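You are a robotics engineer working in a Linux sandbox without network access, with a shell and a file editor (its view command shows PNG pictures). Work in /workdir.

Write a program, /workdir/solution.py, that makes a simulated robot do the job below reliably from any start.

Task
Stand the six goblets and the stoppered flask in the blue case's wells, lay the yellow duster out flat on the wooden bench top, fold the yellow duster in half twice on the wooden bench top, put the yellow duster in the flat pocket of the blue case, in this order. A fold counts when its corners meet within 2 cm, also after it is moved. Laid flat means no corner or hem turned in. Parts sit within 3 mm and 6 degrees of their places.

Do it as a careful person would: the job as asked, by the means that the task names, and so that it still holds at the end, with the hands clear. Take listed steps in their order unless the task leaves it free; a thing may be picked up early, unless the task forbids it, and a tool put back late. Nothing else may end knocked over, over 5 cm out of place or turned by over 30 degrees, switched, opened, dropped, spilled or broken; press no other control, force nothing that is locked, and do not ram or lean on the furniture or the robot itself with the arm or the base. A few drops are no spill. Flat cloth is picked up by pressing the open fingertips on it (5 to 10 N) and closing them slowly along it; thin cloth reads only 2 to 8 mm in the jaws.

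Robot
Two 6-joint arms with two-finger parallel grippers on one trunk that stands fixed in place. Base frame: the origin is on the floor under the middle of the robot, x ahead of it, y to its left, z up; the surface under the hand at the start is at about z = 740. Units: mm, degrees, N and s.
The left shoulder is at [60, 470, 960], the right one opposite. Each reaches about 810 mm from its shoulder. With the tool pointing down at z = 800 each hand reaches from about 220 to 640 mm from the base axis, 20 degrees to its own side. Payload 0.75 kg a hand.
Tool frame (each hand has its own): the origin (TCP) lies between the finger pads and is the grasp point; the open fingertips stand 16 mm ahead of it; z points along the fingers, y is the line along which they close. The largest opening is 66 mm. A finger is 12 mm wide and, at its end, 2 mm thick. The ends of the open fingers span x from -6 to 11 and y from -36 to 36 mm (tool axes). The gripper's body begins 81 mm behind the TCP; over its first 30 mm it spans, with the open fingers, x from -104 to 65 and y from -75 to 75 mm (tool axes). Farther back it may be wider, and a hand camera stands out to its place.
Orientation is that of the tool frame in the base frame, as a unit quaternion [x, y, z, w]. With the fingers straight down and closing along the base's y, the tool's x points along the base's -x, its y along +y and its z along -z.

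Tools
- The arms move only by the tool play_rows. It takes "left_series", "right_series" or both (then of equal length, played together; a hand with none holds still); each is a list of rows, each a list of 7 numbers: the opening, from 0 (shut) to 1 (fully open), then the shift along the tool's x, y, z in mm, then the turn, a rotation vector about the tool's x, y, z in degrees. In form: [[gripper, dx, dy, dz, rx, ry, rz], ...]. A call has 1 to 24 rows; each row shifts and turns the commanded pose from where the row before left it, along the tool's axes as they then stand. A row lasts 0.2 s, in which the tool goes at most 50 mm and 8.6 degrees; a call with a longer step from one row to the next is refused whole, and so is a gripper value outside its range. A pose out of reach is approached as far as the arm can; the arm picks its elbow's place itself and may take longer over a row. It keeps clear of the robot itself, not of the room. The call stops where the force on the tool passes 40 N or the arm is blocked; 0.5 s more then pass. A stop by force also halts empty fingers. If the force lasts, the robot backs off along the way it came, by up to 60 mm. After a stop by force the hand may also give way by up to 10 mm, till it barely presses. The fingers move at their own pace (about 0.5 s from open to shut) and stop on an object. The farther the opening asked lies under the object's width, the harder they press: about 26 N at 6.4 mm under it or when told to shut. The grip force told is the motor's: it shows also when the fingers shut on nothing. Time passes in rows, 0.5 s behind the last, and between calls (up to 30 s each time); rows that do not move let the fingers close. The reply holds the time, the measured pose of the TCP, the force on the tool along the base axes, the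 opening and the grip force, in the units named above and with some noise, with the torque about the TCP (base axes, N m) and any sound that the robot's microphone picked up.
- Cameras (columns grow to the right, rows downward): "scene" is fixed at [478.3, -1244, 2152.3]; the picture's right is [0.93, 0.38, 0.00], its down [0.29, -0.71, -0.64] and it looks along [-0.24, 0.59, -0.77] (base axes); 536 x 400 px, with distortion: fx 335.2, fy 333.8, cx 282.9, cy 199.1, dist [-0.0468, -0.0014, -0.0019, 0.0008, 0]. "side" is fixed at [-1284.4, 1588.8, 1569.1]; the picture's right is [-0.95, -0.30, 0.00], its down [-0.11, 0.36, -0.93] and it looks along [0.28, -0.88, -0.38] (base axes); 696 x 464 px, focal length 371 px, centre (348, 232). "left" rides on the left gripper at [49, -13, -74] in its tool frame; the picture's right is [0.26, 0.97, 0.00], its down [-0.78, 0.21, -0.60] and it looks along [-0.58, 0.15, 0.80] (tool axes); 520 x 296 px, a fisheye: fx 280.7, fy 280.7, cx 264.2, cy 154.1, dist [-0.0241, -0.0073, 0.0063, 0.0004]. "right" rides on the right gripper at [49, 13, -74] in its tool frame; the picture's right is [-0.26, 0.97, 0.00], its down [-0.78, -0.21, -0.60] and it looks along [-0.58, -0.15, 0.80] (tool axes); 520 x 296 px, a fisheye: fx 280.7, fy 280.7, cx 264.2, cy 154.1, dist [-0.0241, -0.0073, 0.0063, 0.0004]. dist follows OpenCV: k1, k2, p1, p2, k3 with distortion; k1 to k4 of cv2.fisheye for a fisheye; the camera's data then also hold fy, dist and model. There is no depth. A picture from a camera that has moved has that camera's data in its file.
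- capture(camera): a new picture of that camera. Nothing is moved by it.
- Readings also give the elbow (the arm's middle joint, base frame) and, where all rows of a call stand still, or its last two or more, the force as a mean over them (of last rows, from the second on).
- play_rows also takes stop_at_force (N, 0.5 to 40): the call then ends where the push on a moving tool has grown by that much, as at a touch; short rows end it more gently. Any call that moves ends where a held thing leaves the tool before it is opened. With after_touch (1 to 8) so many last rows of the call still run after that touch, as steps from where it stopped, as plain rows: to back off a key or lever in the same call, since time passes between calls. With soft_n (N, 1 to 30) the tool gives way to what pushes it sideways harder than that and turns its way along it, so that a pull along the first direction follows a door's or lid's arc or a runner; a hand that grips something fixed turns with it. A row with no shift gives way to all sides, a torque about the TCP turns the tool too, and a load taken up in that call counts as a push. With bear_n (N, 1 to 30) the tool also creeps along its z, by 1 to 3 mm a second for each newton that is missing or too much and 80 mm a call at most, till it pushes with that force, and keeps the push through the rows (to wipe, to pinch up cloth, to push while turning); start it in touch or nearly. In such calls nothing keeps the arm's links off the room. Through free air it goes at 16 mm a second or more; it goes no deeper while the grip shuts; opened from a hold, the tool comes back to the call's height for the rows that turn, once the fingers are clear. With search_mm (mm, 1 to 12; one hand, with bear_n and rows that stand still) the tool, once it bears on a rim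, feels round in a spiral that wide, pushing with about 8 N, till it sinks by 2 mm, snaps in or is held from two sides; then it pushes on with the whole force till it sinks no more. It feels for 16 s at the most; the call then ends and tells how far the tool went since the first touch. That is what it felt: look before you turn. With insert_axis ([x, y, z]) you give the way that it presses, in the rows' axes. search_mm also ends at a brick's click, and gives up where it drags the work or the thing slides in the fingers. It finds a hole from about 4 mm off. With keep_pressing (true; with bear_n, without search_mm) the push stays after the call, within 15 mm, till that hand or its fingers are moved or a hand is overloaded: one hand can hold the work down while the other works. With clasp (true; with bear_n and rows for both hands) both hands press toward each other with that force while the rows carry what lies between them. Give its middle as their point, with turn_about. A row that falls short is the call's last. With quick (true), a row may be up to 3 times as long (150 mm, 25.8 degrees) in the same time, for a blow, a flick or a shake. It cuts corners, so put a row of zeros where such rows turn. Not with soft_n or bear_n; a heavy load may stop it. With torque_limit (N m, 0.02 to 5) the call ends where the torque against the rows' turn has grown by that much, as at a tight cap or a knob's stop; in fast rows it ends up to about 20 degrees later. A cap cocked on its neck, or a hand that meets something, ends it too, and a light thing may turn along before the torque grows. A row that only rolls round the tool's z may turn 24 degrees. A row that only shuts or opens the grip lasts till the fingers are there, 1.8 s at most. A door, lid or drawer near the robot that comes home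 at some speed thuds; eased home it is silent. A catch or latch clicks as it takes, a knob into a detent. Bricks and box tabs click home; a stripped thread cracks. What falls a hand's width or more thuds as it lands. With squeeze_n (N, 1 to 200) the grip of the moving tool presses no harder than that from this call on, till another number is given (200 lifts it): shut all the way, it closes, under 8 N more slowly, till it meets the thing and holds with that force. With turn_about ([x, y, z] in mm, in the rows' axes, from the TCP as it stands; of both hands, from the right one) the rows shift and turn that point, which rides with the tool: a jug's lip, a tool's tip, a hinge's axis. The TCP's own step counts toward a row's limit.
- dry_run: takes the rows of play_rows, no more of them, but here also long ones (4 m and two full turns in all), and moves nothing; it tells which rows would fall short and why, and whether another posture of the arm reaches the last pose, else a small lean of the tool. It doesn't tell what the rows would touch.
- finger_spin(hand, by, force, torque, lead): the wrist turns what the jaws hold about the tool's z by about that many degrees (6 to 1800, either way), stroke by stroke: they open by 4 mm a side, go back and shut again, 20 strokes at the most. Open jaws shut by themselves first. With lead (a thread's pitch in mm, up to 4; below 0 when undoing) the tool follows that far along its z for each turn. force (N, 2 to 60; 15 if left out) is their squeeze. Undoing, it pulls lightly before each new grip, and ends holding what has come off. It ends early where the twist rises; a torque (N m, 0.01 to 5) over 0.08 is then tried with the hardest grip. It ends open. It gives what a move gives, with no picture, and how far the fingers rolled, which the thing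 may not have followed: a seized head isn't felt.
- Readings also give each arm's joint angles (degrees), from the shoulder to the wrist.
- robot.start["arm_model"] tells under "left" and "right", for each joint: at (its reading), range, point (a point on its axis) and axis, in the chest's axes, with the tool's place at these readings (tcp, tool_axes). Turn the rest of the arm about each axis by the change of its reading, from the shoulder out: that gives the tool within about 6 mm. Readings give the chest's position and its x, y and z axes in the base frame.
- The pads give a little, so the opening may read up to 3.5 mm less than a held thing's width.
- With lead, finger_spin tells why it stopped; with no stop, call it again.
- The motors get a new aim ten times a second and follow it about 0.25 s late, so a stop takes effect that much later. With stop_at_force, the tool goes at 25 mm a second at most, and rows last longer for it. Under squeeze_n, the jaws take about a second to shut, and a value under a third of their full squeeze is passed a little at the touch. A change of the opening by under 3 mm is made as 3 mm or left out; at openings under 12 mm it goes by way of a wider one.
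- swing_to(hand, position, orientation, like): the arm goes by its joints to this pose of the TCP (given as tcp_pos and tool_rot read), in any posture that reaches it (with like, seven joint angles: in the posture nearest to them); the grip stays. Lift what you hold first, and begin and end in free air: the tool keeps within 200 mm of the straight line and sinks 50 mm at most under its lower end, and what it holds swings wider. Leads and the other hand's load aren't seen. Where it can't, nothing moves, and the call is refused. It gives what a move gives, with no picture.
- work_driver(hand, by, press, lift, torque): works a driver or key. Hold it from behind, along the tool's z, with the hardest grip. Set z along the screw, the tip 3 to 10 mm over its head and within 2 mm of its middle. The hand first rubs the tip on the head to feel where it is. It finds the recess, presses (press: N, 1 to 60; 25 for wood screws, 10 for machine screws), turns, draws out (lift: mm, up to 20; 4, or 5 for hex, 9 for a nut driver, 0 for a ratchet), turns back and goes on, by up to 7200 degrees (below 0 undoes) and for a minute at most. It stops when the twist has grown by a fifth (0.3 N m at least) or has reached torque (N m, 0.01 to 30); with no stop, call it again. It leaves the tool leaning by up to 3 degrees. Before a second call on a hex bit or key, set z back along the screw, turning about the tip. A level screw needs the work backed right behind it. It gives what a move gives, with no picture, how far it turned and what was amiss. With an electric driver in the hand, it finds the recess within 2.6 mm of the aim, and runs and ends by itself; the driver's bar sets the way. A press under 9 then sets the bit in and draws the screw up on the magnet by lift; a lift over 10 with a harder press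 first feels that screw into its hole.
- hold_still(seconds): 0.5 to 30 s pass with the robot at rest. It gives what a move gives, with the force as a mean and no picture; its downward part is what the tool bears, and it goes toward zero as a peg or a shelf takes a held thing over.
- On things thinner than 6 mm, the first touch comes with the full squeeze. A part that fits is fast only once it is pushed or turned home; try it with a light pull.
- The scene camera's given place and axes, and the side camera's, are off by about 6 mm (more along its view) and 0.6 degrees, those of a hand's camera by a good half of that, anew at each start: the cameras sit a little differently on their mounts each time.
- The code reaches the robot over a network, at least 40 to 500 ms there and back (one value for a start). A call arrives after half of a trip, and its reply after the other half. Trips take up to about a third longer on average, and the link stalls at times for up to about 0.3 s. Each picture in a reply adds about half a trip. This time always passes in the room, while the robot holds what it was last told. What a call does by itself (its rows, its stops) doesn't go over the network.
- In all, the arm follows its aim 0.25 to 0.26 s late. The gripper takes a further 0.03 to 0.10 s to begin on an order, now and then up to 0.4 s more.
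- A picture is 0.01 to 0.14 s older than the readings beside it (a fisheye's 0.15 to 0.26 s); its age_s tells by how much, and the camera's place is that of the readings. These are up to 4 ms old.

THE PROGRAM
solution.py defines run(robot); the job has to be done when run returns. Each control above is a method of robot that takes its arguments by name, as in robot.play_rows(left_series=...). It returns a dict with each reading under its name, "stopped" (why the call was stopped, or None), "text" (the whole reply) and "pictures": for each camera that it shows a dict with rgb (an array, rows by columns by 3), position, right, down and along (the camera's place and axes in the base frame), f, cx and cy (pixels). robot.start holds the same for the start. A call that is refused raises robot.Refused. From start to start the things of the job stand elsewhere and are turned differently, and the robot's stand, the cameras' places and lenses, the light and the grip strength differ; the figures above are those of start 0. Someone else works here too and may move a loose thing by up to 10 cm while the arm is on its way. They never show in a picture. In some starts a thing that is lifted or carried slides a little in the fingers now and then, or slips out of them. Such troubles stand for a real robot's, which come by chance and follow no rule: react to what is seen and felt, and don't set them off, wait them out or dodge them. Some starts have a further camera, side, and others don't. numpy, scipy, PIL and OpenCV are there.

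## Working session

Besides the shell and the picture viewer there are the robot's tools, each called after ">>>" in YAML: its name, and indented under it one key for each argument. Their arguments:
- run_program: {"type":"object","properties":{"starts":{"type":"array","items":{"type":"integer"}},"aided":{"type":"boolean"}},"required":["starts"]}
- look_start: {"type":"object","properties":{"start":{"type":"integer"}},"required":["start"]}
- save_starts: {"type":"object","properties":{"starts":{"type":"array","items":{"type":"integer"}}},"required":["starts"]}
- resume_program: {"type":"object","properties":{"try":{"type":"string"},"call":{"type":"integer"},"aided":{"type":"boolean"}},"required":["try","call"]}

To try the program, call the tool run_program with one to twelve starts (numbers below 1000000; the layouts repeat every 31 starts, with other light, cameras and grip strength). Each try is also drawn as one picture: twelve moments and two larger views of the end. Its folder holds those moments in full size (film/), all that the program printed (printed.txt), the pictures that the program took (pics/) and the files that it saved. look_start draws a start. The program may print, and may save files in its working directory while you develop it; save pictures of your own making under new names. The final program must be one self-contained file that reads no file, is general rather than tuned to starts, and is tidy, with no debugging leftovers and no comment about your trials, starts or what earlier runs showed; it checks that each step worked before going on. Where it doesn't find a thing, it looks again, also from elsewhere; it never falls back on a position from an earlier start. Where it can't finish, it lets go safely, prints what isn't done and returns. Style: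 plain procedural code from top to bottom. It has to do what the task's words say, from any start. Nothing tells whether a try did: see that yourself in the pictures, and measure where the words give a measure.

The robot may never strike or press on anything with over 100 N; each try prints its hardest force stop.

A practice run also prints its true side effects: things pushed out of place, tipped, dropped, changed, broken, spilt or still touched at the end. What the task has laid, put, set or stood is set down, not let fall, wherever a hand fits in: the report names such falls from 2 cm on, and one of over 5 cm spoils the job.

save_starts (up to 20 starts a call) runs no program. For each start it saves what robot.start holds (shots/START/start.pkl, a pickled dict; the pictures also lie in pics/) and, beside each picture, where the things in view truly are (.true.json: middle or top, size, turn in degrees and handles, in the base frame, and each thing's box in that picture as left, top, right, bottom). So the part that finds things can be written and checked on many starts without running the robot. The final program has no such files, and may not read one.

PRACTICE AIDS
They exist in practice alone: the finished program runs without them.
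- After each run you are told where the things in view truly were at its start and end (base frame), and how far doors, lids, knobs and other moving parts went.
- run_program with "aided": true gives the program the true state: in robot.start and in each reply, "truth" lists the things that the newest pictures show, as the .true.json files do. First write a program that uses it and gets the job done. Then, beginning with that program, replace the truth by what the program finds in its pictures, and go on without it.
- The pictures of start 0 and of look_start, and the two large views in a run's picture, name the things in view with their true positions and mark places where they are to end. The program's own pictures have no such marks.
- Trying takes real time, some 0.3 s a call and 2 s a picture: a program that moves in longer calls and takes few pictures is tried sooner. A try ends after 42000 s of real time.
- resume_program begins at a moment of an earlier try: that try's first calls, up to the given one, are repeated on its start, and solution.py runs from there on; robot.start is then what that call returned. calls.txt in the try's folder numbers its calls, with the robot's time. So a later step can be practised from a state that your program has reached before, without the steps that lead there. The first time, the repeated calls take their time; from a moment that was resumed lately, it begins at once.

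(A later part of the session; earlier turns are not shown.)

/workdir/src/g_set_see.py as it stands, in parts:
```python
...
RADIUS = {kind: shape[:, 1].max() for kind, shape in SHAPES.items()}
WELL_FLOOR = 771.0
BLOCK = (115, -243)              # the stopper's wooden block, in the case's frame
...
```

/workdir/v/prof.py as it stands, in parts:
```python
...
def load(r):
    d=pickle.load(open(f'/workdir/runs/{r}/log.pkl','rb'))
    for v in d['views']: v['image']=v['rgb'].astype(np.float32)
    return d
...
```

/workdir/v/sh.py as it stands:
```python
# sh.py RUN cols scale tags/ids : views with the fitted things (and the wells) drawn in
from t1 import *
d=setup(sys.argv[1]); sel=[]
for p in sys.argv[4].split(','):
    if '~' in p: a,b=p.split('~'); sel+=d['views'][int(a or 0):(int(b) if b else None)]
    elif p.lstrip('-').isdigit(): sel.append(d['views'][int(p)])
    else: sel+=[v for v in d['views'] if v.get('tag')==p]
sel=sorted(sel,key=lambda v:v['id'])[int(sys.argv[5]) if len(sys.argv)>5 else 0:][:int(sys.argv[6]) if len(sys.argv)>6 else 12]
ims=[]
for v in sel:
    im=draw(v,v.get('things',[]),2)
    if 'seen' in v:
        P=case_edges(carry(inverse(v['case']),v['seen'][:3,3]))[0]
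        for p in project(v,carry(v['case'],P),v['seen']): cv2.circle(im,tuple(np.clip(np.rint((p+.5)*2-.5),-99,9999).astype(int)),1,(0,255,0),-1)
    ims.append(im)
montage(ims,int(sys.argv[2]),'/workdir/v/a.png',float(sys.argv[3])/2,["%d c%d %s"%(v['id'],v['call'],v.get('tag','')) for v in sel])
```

View /workdir/v/a.png

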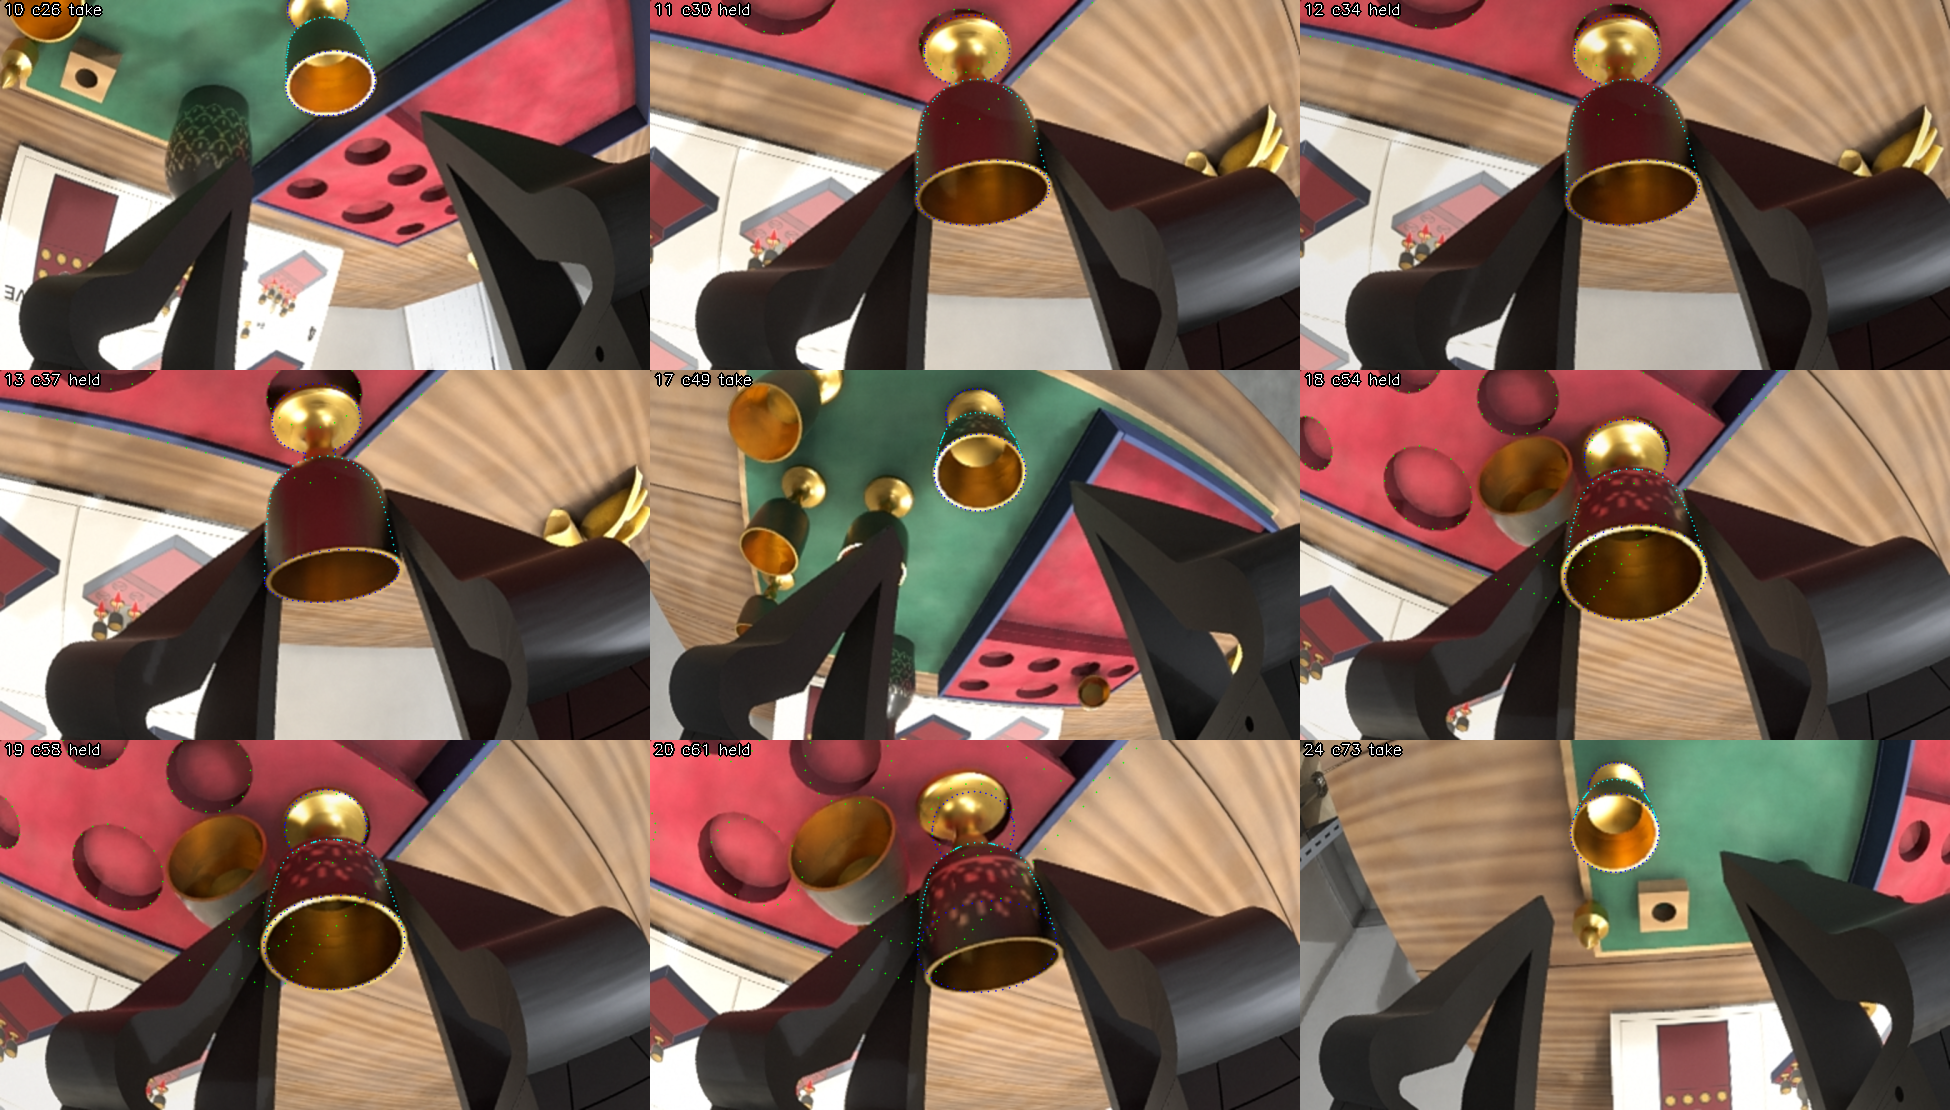

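```bash
cd /workdir
sed -i 's/^WELL_FLOOR = 771.0/WELL_FLOOR = 768.0/' src/g_set_see.py
python3 - <<'EOF'
import pickle,numpy as np
np.set_printoptions(precision=2,suppress=True,linewidth=200)
for r in ('032_start19','032_start2'):
    d=pickle.load(open(f'runs/{r}/log.pkl','rb')); print(d['arm']['right']['lag'])
    for c in d['calls']:
        if 'search_mm' in c[2]: print(c[3][-330:].replace('\n',' | '))
EOF
grep -v "view \|  well\|   goblet\|   flask" runs/032_start2/log.txt | cut -c1-130 | head -42
```

```text
[[ 0.03 -0.04  0.11  0.1   0.14  0.23]
 [-0.12 -0.25 -0.89 -0.15 -0.41 -0.23]]
oint angles: [40.7, 56.9, 0.0, 46.2, -0.2, 48.3, -6.8] | right_elbow: [274.9, -284.9, 1074.0] | right joints allow a turn about the tool's z of: [180.0, -160.0] | the right tool went since the first touch: [2.4, 2.2, -2.6] | chest position: [-0.2, -0.1, 959.9] | chest axes: [[1.0, 0.0, 0.0003], [0.0, 1.0, 0.0001], [-0.0003, -0.0001, 1.0]]
nt angles: [44.2, 56.6, 0.0, 44.9, -1.0, 66.2, -3.1] | right_elbow: [263.0, -272.0, 1076.0] | right joints allow a turn about the tool's z of: [170.0, -170.0] | the right tool went since the first touch: [-0.6, -0.8, -5.4] | chest position: [-0.0, -0.0, 959.9] | chest axes: [[1.0, 0.0, 0.0001], [0.0, 1.0, -0.0001], [-0.0001, 0.0001, 1.0]]
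out the tool's z of: [210.0, -140.0] | the right tool went since the first touch: [2.0, -3.1, -9.2] | chest position: [-0.0, -0.1, 959.9] | chest axes: [[1.0, 0.0, 0.0001], [0.0, 1.0, 0.0], [-0.0001, 0.0, 1.0]] | stopped in row 4 (right hand): it sank and bears again, or is held from two sides; the commanded pose is now the measured one
right_joint angles: [33.0, 41.9, 0.0, 67.8, -2.9, 70.0, 0.1] | right_elbow: [265.0, -337.0, 1143.2] | right joints allow a turn about the tool's z of: [170.0, -170.0] | the right tool went since the first touch: [-0.8, 0.7, -0.1] | chest position: [-0.0, -0.1, 959.9] | chest axes: [[1.0, 0.0, 0.0001], [0.0, 1.0, 0.0], [-0.0001, 0.0, 1.0]]
[[-0.04 -0.03 -0.11  0.09  0.29  0.07]
 [-0.03 -0.25 -1.04 -0.17 -0.12 -0.13]]
int angles: [45.2, 60.5, 0.0, 50.2, 8.3, 16.6, -9.9] | right_elbow: [265.2, -264.2, 1056.1] | right joints allow a turn about the tool's z of: [180.0, -160.0] | the right tool went since the first touch: [-0.8, -0.7, -2.4] | chest position: [-0.3, -0.1, 960.2] | chest axes: [[1.0, 0.0, 0.0002], [0.0, 1.0, 0.0001], [-0.0002, -0.0001, 1.0]]
joint angles: [49.1, 57.4, 0.0, 49.9, 0.8, 32.8, -1.3] | right_elbow: [246.0, -255.2, 1072.1] | right joints allow a turn about the tool's z of: [170.0, -170.0] | the right tool went since the first touch: [1.0, 0.5, -2.1] | chest position: [-0.3, -0.0, 960.2] | chest axes: [[1.0, 0.0, 0.0002], [0.0, 1.0, 0.0001], [-0.0002, -0.0001, 1.0]]
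 | right_joint angles: [46.1, 55.9, 0.0, 47.4, 2.8, 50.6, -5.5] | right_elbow: [255.0, -267.0, 1079.0] | right joints allow a turn about the tool's z of: [180.0, -170.0] | the right tool went since the first touch: [1.1, 1.7, -1.5] | chest position: [-0.3, -0.0, 960.2] | chest axes: [[1.0, 0.0, 0.0002], [0.0, 1.0, 0.0], [-0.0002, 0.0, 1.0]]
[17 21s] MARK calr call 17
[23 29s] plan 17.3 [(array([ 485., -204.,  806.]), -72, 50), (array([570.,  54., 825.]), 48, 50)]
[23 29s] travel at 853 rows 1 16 2
[26 36s] take goblet [-1.3 -0.3 -0.2 -0.1 -0.2 -0. ] 0.81
[27 38s]  at [-0.8 -0.4 -1.6  0.4  0.3  0. ]
[29 40s]  shut 31.7 [ 1.1  1.3  0.6  0.2  0.1 -0.1]
[29 40s] travel at 857 rows 4 18 2
[31 46s] held [-0.1  0.2 -0.4 -1.2 -0.   0. ] 0.53 case [-0.5  0.   1.1  0.1 -0.  -0. ] 20
[32 48s]  over 15 [-1.2 -0.8 13.5]
[33 49s]  over 12 [-2.  -0.2 10.5]
[34 50s]  over 10 [-1.3  0.6  9.9]
[35 50s] held [ 0.5  0.4 -0.1 -0.1 -0.3  0. ] 0.47 case [-0.4  0.5  1.2  0.1 -0.  -0. ] 20
[35 50s]  over [-0.7  1.5  9.9]
[36 53s]  borne [1.7 3.3 8.4] [-12.9 -11.4   6.3]
[37 70s]  searched [3.1 4.5 6. ] [ 0.2 -0.1 10.6] clock: 69.9 left_tcp_pos: [299.0, 429.3, 1007.8] left_tool_rot: [0.0, 1.0, -0.00
[38 70s] held [ 1.2  1.7  2.3  2.7 -1.6  0.1] 0.57 case [-1.   0.1  1.   0.1 -0.1 -0. ] 18
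[47 83s] plan 19.1 [(array([ 379., -167.,  806.]), -48, 35), (array([513.,  55., 825.]), 48, 35)]
[47 83s] travel at 859 rows 1 12 2
[50 89s] take goblet [-1.  -1.3  0.  -0.   0.3 -0. ] 0.81
[51 91s]  at [-0.3  1.8  1.4  0.5 -0.   0.1]
[53 94s]  shut 32.0 [-0.1  0.1 -0.  -0.  -0.1  0.1]
[53 94s] travel at 856 rows 4 14 2
[55 98s] held [ 0.3  0.7 -0.4 -0.1  0.8 -0. ] 0.66 case [-0.8  0.6 -0.2  0.1 -0.2  0. ] 34
[56 100s]  over 15 [-1.4 -0.2 13.1]
[57 101s]  over 12 [-1.3 -1.5  7.6]
[58 102s]  over 10 [-0.3 -0.1  9.2]
[59 102s] held [-0.1 -0.  -0.   0.3  0.1 -0. ] 0.66 case [-1.1  0.3 -0.3  0.  -0.2  0.1] 33
[59 102s]  over [-0.7 -0.5  8.9]
[60 105s]  borne [5.5 6.7 8.6] [ 3.2  4.  -0.8]
[61 123s]  searched [ 9.7 10.4  5.1] [ 0.3  0.9 10.3] clock: 122.6 left_tcp_pos: [298.9, 429.4, 1008.1] left_tool_rot: [0.0, 1.0, 
[62 123s] held [-1.8 -1.8  2.2 -3.   2.  -0. ] 0.7 case [-1.1 -0.1  0.1  0.1 -0.1 -0.1] 23
[63 125s] stopped: out of reach
[71 136s] plan 21.3 [(array([ 513., -265.,  805.]), 24, 25), (array([513.,   7., 824.]), 48, 25)]
[71 136s] travel at 862 rows 1 10 2
[74 142s] take goblet [-0.8  0.2  0.7 -0.2  0.1 -0. ] 0.76
[75 144s]  at [ 0.1 -2.1 -1.3 -0.   0.2  0.1]
[77 147s]  shut 32.0 [ 1.3 -0.3  0.7 -0.1  0.  -0.1]
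[77 147s] travel at 842 rows 3 11 2
[79 150s] held [ 0.4  0.6 -1.7 -0.2 -0.2 -0. ] 0.79 case [-0.5  0.1  0.2  0.   0.  -0.1] 71
[80 152s]  over 15 [-1.8  1.4 14.8]
[81 153s]  over 12 [-2.8 -0.7  9.3]
[82 154s]  over 10 [-0.4  1.8 10.1]
```

```bash
cd /workdir && ls && wc -l src/*.py && cat src/a_core.py
```

```text
ba.py
build.sh
cal.pkl
crop.py
fit1.py
fit2.py
fit3.py
fric.py
fric2.py
geo.py
kin.py
lg.sh
mont.py
ortho.py
pics
prep.py
runs
shots
show.py
solution.py
src
start0
trk.py
up.py
v
   419 src/a_core.py
   319 src/b_see.py
    70 src/c_room.py
   155 src/d_cloth_see.py
   302 src/e_cloth.py
    85 src/f_fold.py
   255 src/g_set_see.py
   192 src/h_set.py
    32 src/t_air1.py
    53 src/t_air2.py
    76 src/t_air3.py
    43 src/t_air4.py
     8 src/t_cloth1.py
    38 src/t_crease.py
    16 src/t_drag.py
    11 src/t_fold1.py
    28 src/t_fold2.py
    36 src/t_gob1.py
    27 src/t_lib.py
    18 src/t_look.py
    12 src/t_measure.py
    22 src/t_roll.py
    37 src/t_views.py
    35 src/x0.py
   129 src/z_dev.py
  2418 total
import cv2
import numpy as np
from scipy.ndimage import gaussian_filter1d, maximum_filter1d
from scipy.optimize import least_squares
from scipy.spatial.transform import Rotation

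# Lengths are in mm and angles in degrees. Heights count from the bench top = BENCH.
BENCH, BOARD, POCKET, INSERT, RIM = 740.0, 752.0, 756.0, 778.5, 782.0
BENCH_EDGE = 240.0               # x of the bench's near edge
SIDE = {"left": 1, "right": -1}
OTHER = {"left": "right", "right": "left"}
FULL = 66.0                      # largest opening
TIP = 16.0                       # fingertips ahead of the TCP
UP = np.array([0.0, 0.0, 1.0])

ARM = {"left": {}, "right": {}}  # what is known of each arm
WORLD = {}                       # the robot, the case's pose, the things found


class GiveUp(Exception):
    """The job cannot go on."""


# ---------------------------------------------------------------- poses

def turn(axis, angle):
    """Rotation about the x (0), y (1) or z (2) axis."""
    c, s = np.cos(np.radians(angle)), np.sin(np.radians(angle))
    i, j = (axis + 1) % 3, (axis + 2) % 3
    R = np.eye(3)
    R[i, i], R[j, j], R[i, j], R[j, i] = c, c, -s, s
    return R


def spin(vector):
    return cv2.Rodrigues(np.radians(np.asarray(vector, float)))[0]


def spin_of(R):
    return Rotation.from_matrix(R).as_rotvec(degrees=True)


def pose(position, R=None):
    T = np.eye(4)
    T[:3, 3] = position
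    if R is not None:
        T[:3, :3] = R
    return T


def inverse(T):
    return pose(-T[:3, :3].T @ T[:3, 3], T[:3, :3].T)


def carry(T, points):
    return np.asarray(points, float) @ T[:3, :3].T + T[:3, 3]


def shifted(T, shift):
    return pose(T[:3, 3] + shift, T[:3, :3])


def nudged(T, x):
    """T shifted by x[:3] and turned about its own origin by x[3:], in world axes."""
    return pose(T[:3, 3] + x[:3], spin(x[3:6]) @ T[:3, :3])


def gap(A, B):
    """The nudge that takes B to A."""
    return np.r_[A[:3, 3] - B[:3, 3], spin_of(A[:3, :3] @ B[:3, :3].T)]


def unit(v):
    v = np.asarray(v, float)
    return v / (np.linalg.norm(v, axis=-1, keepdims=True) + 1e-12)


def length(v):
    return float(np.linalg.norm(v))


def heading(v):
    return float(np.degrees(np.arctan2(v[1], v[0])))


def toward(angle):
    return turn(2, angle)[:, 0]


def wrapped(angle):
    return (angle + 180.0) % 360.0 - 180.0


def aimed(yaw, tilt=0.0):
    """Fingers down, tilted forward by tilt; the camera looks toward yaw."""
    return turn(2, yaw) @ turn(1, 180.0 - tilt)


# ---------------------------------------------------------------- arm model

LINKS = np.array([[0, 0, 0], [60, 0, 299.85], [0, 0, 300], [0, 0, 0], [0, 0, 0], [0, 0, 199.8]])
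JOINT_AXES = (2, 1, 1, 2, 1, 2)
JOINT_LOW = np.array([-170, -95, 32, -165, -98, -168])
JOINT_HIGH = np.array([170, 66, 172, 165, 121, 168])
# Unknown errors of an arm: base (6), joint zeros (6), sag (4), camera mount (6), and their spread.
ERROR_SPREAD = np.array([7, 7, 4, .5, .5, .5, 1.2, 1, 1, 2.5, 2.5, 2.5, .06, .15, .5, .5,
                         2, 2, 2, .35, .35, .35])


def shoulder(hand):
    return np.array([60.0, 470.0 * SIDE[hand], 960.0])


def bearing(hand, point):
    return heading(np.asarray(point)[:2] - shoulder(hand)[:2])


def chain(hand, q):
    """Tool pose, joint places and joint axes at joint angles q."""
    p, R, places, axes = shoulder(hand), np.eye(3), [], []
    for k, link, angle in zip(JOINT_AXES, LINKS, q):
        sign = -SIDE[hand] if k == 2 else 1
        places.append(p)
        axes.append(sign * R[:, k])
        R = R @ turn(k, sign * angle)
        p = p + R @ link
    return pose(p, R), np.array(places), np.array(axes)


def joints_for(hand, T, near):
    """Joint angles for pose T, elbow up and nearest to `near`; None beyond the arm's length."""
    s = -SIDE[hand]
    w = T[:3, 3] - LINKS[5, 2] * T[:3, 2] - shoulder(hand)
    upper, fore, d = length(LINKS[1]), LINKS[2, 2], length(w)
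    if not 60 < d < upper + fore:
        return None
    crank = np.degrees(np.arctan2(LINKS[1, 0], LINKS[1, 2]))
    bend = np.degrees(np.arccos((d * d - upper ** 2 - fore ** 2) / (2 * upper * fore)))
    rise = np.degrees(np.arccos((d * d + upper ** 2 - fore ** 2) / (2 * upper * d)))
    q1 = np.degrees(np.arctan2(np.hypot(w[0], w[1]), w[2])) - rise - crank
    q2 = bend + crank
    M = (turn(2, heading(w)) @ turn(1, q1 + q2)).T @ T[:3, :3]
    pitch = np.degrees(np.arccos(np.clip(M[2, 2], -1, 1)))
    a, c = heading(M[:2, 2]), heading([-M[2, 0], M[2, 1]])
    both = [np.array([s * heading(w), q1, q2, s * wrapped(a + f), p, s * wrapped(c + f)])
            for f, p in ((0, pitch), (180, -pitch))]
    return min(both, key=lambda q: abs(q[3] - near[3]) + abs(q[4] - near[4]))


def gravity_load(hand, q):
    """Rough torque of the arm's own weight on each joint, N m."""
    T, places, axes = chain(hand, q)
    masses = (((places[1] + places[2]) / 2, 0.8, 2), ((places[2] + places[4]) / 2, 0.9, 4),
              (places[4] + 70 * T[:3, 2], 0.9, 6))
    load = np.zeros(6)
    for centre, kg, n in masses:
        arm = centre - places[:n]
        load[:n] += 0.00981 * kg * (axes[:n, 1] * arm[:, 0] - axes[:n, 0] * arm[:, 1])
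    return load


def joint_errors(hand, q, errors):
    return errors[6:12] + np.r_[0, errors[12:16], 0] * gravity_load(hand, q)


def base_error(hand, errors):
    R = spin(errors[3:6])
    return pose(shoulder(hand) + errors[:3] - R @ shoulder(hand), R)


def true_tool(hand, q):
    errors = ARM[hand]["errors"]
    return base_error(hand, errors) @ chain(hand, q + joint_errors(hand, q, errors))[0]


def true_joints(hand, T, near):
    """Motor angles that truly bring the tool to T; None if it is out of the arm's range."""
    errors = ARM[hand]["errors"]
    real = joints_for(hand, inverse(base_error(hand, errors)) @ T, near)
    if real is None:
        return None
    q = real - joint_errors(hand, real - errors[6:12], errors)
    return q if np.all((q > JOINT_LOW) & (q < JOINT_HIGH)) else None


def reachable(hand, T):
    """Whether the arm reaches T with its wrist bent the usual way."""
    q = true_joints(hand, T, np.array([0, 0, 0, 0, 90, 0]))
    return q is not None and q[4] > 12 and abs(q[3]) < 125


def raised(hand, T, height):
    """T lifted by `height`, and leaning away from the shoulder as far as the reach needs."""
    axis = toward(bearing(hand, T[:3, 3]) - 90)
    for lean in range(0, 90, 2):
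        higher = nudged(T, np.r_[0, 0, height, lean * axis])
        if reachable(hand, higher):
            return higher
    return T


def mount(hand):
    """The camera's pose in the tool frame."""
    return nudged(ARM[hand]["mount"], ARM[hand]["errors"][16:])


def tool(hand):
    return true_tool(hand, ARM[hand]["q"])


def camera_model(hand, q):
    """The camera's pose at q, and how it changes with each of the arm's errors."""
    errors = ARM[hand]["errors"]
    B = base_error(hand, errors)
    T, places, axes = chain(hand, q + joint_errors(hand, q, errors))
    T, places, axes = B @ T, carry(B, places), axes @ B[:3, :3].T
    C = T @ mount(hand)
    J = np.zeros((6, 22))
    J[:3, :3] = np.eye(3)
    J[:, 3:6] = np.vstack([np.radians(np.cross(np.eye(3), C[:3, 3] - shoulder(hand))).T, np.eye(3)])
    J[:, 6:12] = np.vstack([np.radians(np.cross(axes, C[:3, 3] - places)).T, axes.T])
    J[:, 12:16] = J[:, 7:11] * gravity_load(hand, q)[1:5]
    J[:3, 16:19] = J[3:, 19:] = T[:3, :3]
    return C, J


def fit_errors(hand):
    """Fit the arm's errors to all camera poses measured so far."""
    arm = ARM[hand]
    for _ in range(3 if len(arm["sightings"]) < 8 else 1):
        H, b = arm["prior"].copy(), arm["prior"] @ (arm["prior_mean"] - arm["errors"])
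        for q, seen, weight in arm["sightings"]:
            C, J = camera_model(hand, q)
            miss = gap(seen, C)
            trust = 1.0 if len(arm["sightings"]) < 6 else 1 / (1 + miss @ weight @ miss / 30)
            H += trust * J.T @ weight @ J
            b += trust * J.T @ weight @ miss
        arm["doubt"] = np.linalg.inv(H)
        arm["errors"] = arm["errors"] + arm["doubt"] @ b


# ---------------------------------------------------------------- moving

def read_pose(reply, hand):
    return pose(reply[hand + "_tcp_pos"], Rotation.from_quat(reply[hand + "_tool_rot"]).as_matrix())


def take_readings(reply):
    for hand, arm in ARM.items():
        told = np.array(reply[hand + "_joint angles"])[[0, 1, 3, 4, 5, 6]]
        q = joints_for(hand, read_pose(reply, hand), told)
        arm["q"] = q if q is not None and np.abs(q - told).max() < 1.0 else told
        arm["width"] = reply[hand + "_grip_width"]
        arm["force"] = np.array(reply.get(hand + "_mean force", reply[hand + "_contact_force"]))
    return reply


def wake_up(robot):
    WORLD.clear()
    WORLD["robot"] = robot
    take_readings(robot.start)
    for hand, arm in ARM.items():
        s = SIDE[hand]
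        arm.update(errors=np.zeros(22), prior_mean=np.zeros(22), prior=np.diag(ERROR_SPREAD ** -2.0),
                   doubt=np.diag(ERROR_SPREAD ** 2), sightings=[], grip=FULL, anchored=False,
                   command=read_pose(robot.start, hand),
                   lag=np.array([[0.15, -0.02, -0.15, 0.15, 0.15, 0.15],
                                 [-0.15, -0.22, -1.0, -0.15, -0.15, -0.15]]))
        arm["mount"] = inverse(arm["command"]) @ told_camera(robot.start["pictures"][hand])


def lag_scale(hand, q):
    """The shoulder's friction grows with its load."""
    return np.array([1, max(gravity_load(hand, q)[1], 2.0), 1, 1, 1, 1])


def rows_between(A, B, grip):
    step = inverse(A) @ B
    rotation = spin_of(step[:3, :3])
    n = int(max(1, np.ceil(length(step[:3, 3]) / 49), np.ceil(length(rotation) / 8.5)))
    part = spin(rotation / n)
    shifts = [np.linalg.matrix_power(part.T, k) @ step[:3, 3] / n for k in range(n)]
    return [[grip / FULL, *map(float, s), *map(float, rotation / n)] for s in shifts]


def still_rows(hand, n):
    return [[ARM[hand]["grip"] / FULL, 0, 0, 0, 0, 0, 0] for _ in range(n)]


def line(A, B, speed=30.0, n=None):
    """Poses from A (left out) to B, at most `speed` mm apart."""
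    d = gap(B, A)
    n = n or int(max(1, np.ceil(length(d[:3]) / speed), np.ceil(length(d[3:]) / min(7.0, speed / 3))))
    return [nudged(A, d * k / n) for k in range(1, n + 1)]


def joint_path(hand, poses, q=None):
    """Motor angles along a path of true poses; None if the arm cannot follow it."""
    q, path = ARM[hand]["q"] if q is None else q, []
    for T in poses:
        new = true_joints(hand, T, q)
        if new is None or np.abs(new - q).max() > 60:
            return None
        q = new
        path.append(q)
    return path


def commands_for(hand, path):
    """Commanded poses that lead the joints along a path, each ahead by its friction."""
    arm = ARM[hand]
    at = arm["q"].copy()
    aim = joints_for(hand, arm["command"], at)
    aim = at.copy() if aim is None else aim
    commands, travel = [], np.zeros(6)
    for q in path:
        step = q - at
        moves = np.abs(step) > 0.06
        lag = np.where(step > 0, arm["lag"][0], arm["lag"][1]) * lag_scale(hand, q)
        aim = np.where(moves, q + lag, aim)
        travel = np.where(moves, np.where(step * travel > 0, travel, 0) + step, travel)
        at = np.where(moves, q, at)
        commands.append(chain(hand, aim)[0])
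    return commands, aim, travel


def play(series, **options):
    """Play rows for one or both hands. Returns the reason if they were cut short."""
    count = len(next(iter(series.values())))
    for first in range(0, count, 24):
        parts = {hand + "_series": rows[first:first + 24] for hand, rows in series.items()}
        reply = take_readings(WORLD["robot"].play_rows(**parts, **options))
        why = reply["stopped"] or ("out of reach" if "out of reach" in reply["text"] else None)
        if why or "bear_n" in options:
            for hand in series:
                ARM[hand].update(command=chain(hand, ARM[hand]["q"])[0], anchored=False)
        if why:
            dev_print("stopped:", why)  #DEV
            return why
    return None


def follow(paths, rest=0, grips=None, **options):
    """Lead one or both hands along paths of motor angles of equal length."""
    plans = {hand: commands_for(hand, path) for hand, path in paths.items()}
    series = {hand: [] for hand in paths}
    for k in range(len(next(iter(paths.values())))):
        for hand in paths if grips is not None else ():
            ARM[hand]["grip"] = float(grips[k])
        steps = {hand: rows_between(ARM[hand]["command"], plans[hand][0][k], ARM[hand]["grip"])
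                 for hand in paths}
        most = max(len(rows) for rows in steps.values())
        for hand, rows in steps.items():
            series[hand] += rows + still_rows(hand, most - len(rows))
            ARM[hand]["command"] = plans[hand][0][k]
    why = play({hand: rows + still_rows(hand, rest) for hand, rows in series.items()}, **options)
    for hand, (_, aim, travel) in plans.items():
        arm = ARM[hand]
        if arm["anchored"] and not options:
            seen = (aim - arm["q"]) / lag_scale(hand, arm["q"])
            for k, moved in enumerate((travel > 1.5, travel < -1.5)):
                arm["lag"][k] += 0.2 * moved * np.clip(seen - arm["lag"][k], -0.3, 0.3)
    return why


def trace(hand, poses, **options):
    path = joint_path(hand, poses)
    if path is None:
        raise GiveUp("a move of the %s hand is out of its reach" % hand)
    return follow({hand: path}, **options)


def move(hand, T, speed=30.0, grip=None, **options):
    """Move the tool in a straight line to the true pose T."""
    if grip is not None:
        ARM[hand]["grip"] = float(grip)
    return trace(hand, line(tool(hand), T, speed), **options)


def anchor(hand):
    """In free air: make the commanded pose known again after a call that changed it."""
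    arm = ARM[hand]
    if arm["anchored"]:
        return
    T = chain(hand, arm["q"] + arm["lag"].mean(0) * lag_scale(hand, arm["q"]))[0]
    q = arm["q"]
    try:
        take_readings(WORLD["robot"].swing_to(
            hand=hand, position=T[:3, 3].tolist(), orientation=Rotation.from_matrix(T[:3, :3]).as_quat().tolist(),
            like=[float(a) for a in (q[0], q[1], 0, q[2], q[3], q[4], q[5])]))
    except WORLD["robot"].Refused as refusal:
        dev_print("anchor refused", refusal)  #DEV
        return
    arm.update(command=T, anchored=True)


def joint_line(hand, goal, q=None):
    q = ARM[hand]["q"] if q is None else q
    n = int(max(1, np.ceil(np.max(np.abs(goal - q) / [4, 4, 5, 7, 7, 7]))))
    return [q + (goal - q) * k / n for k in range(1, n + 1)]


def go(hand, T, grip=None, **options):
    """Move through free air to T: straight if the arm can, else by its joints."""
    anchor(hand)
    if grip is not None:
        ARM[hand]["grip"] = float(grip)
    goal = true_joints(hand, T, np.array([0, 0, 0, 0, 90, 0]))
    if goal is None:
        raise GiveUp("a pose of the %s hand is out of its reach" % hand)
    path = joint_path(hand, line(tool(hand), T, 38.0))
    if path is None or np.abs(path[-1] - goal).max() > 1:
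        path = joint_line(hand, goal)
    return follow({hand: path}, **options)


def set_grip(hand, width, **options):
    ARM[hand]["grip"] = float(width)
    return play({hand: still_rows(hand, 2)}, **options)
```

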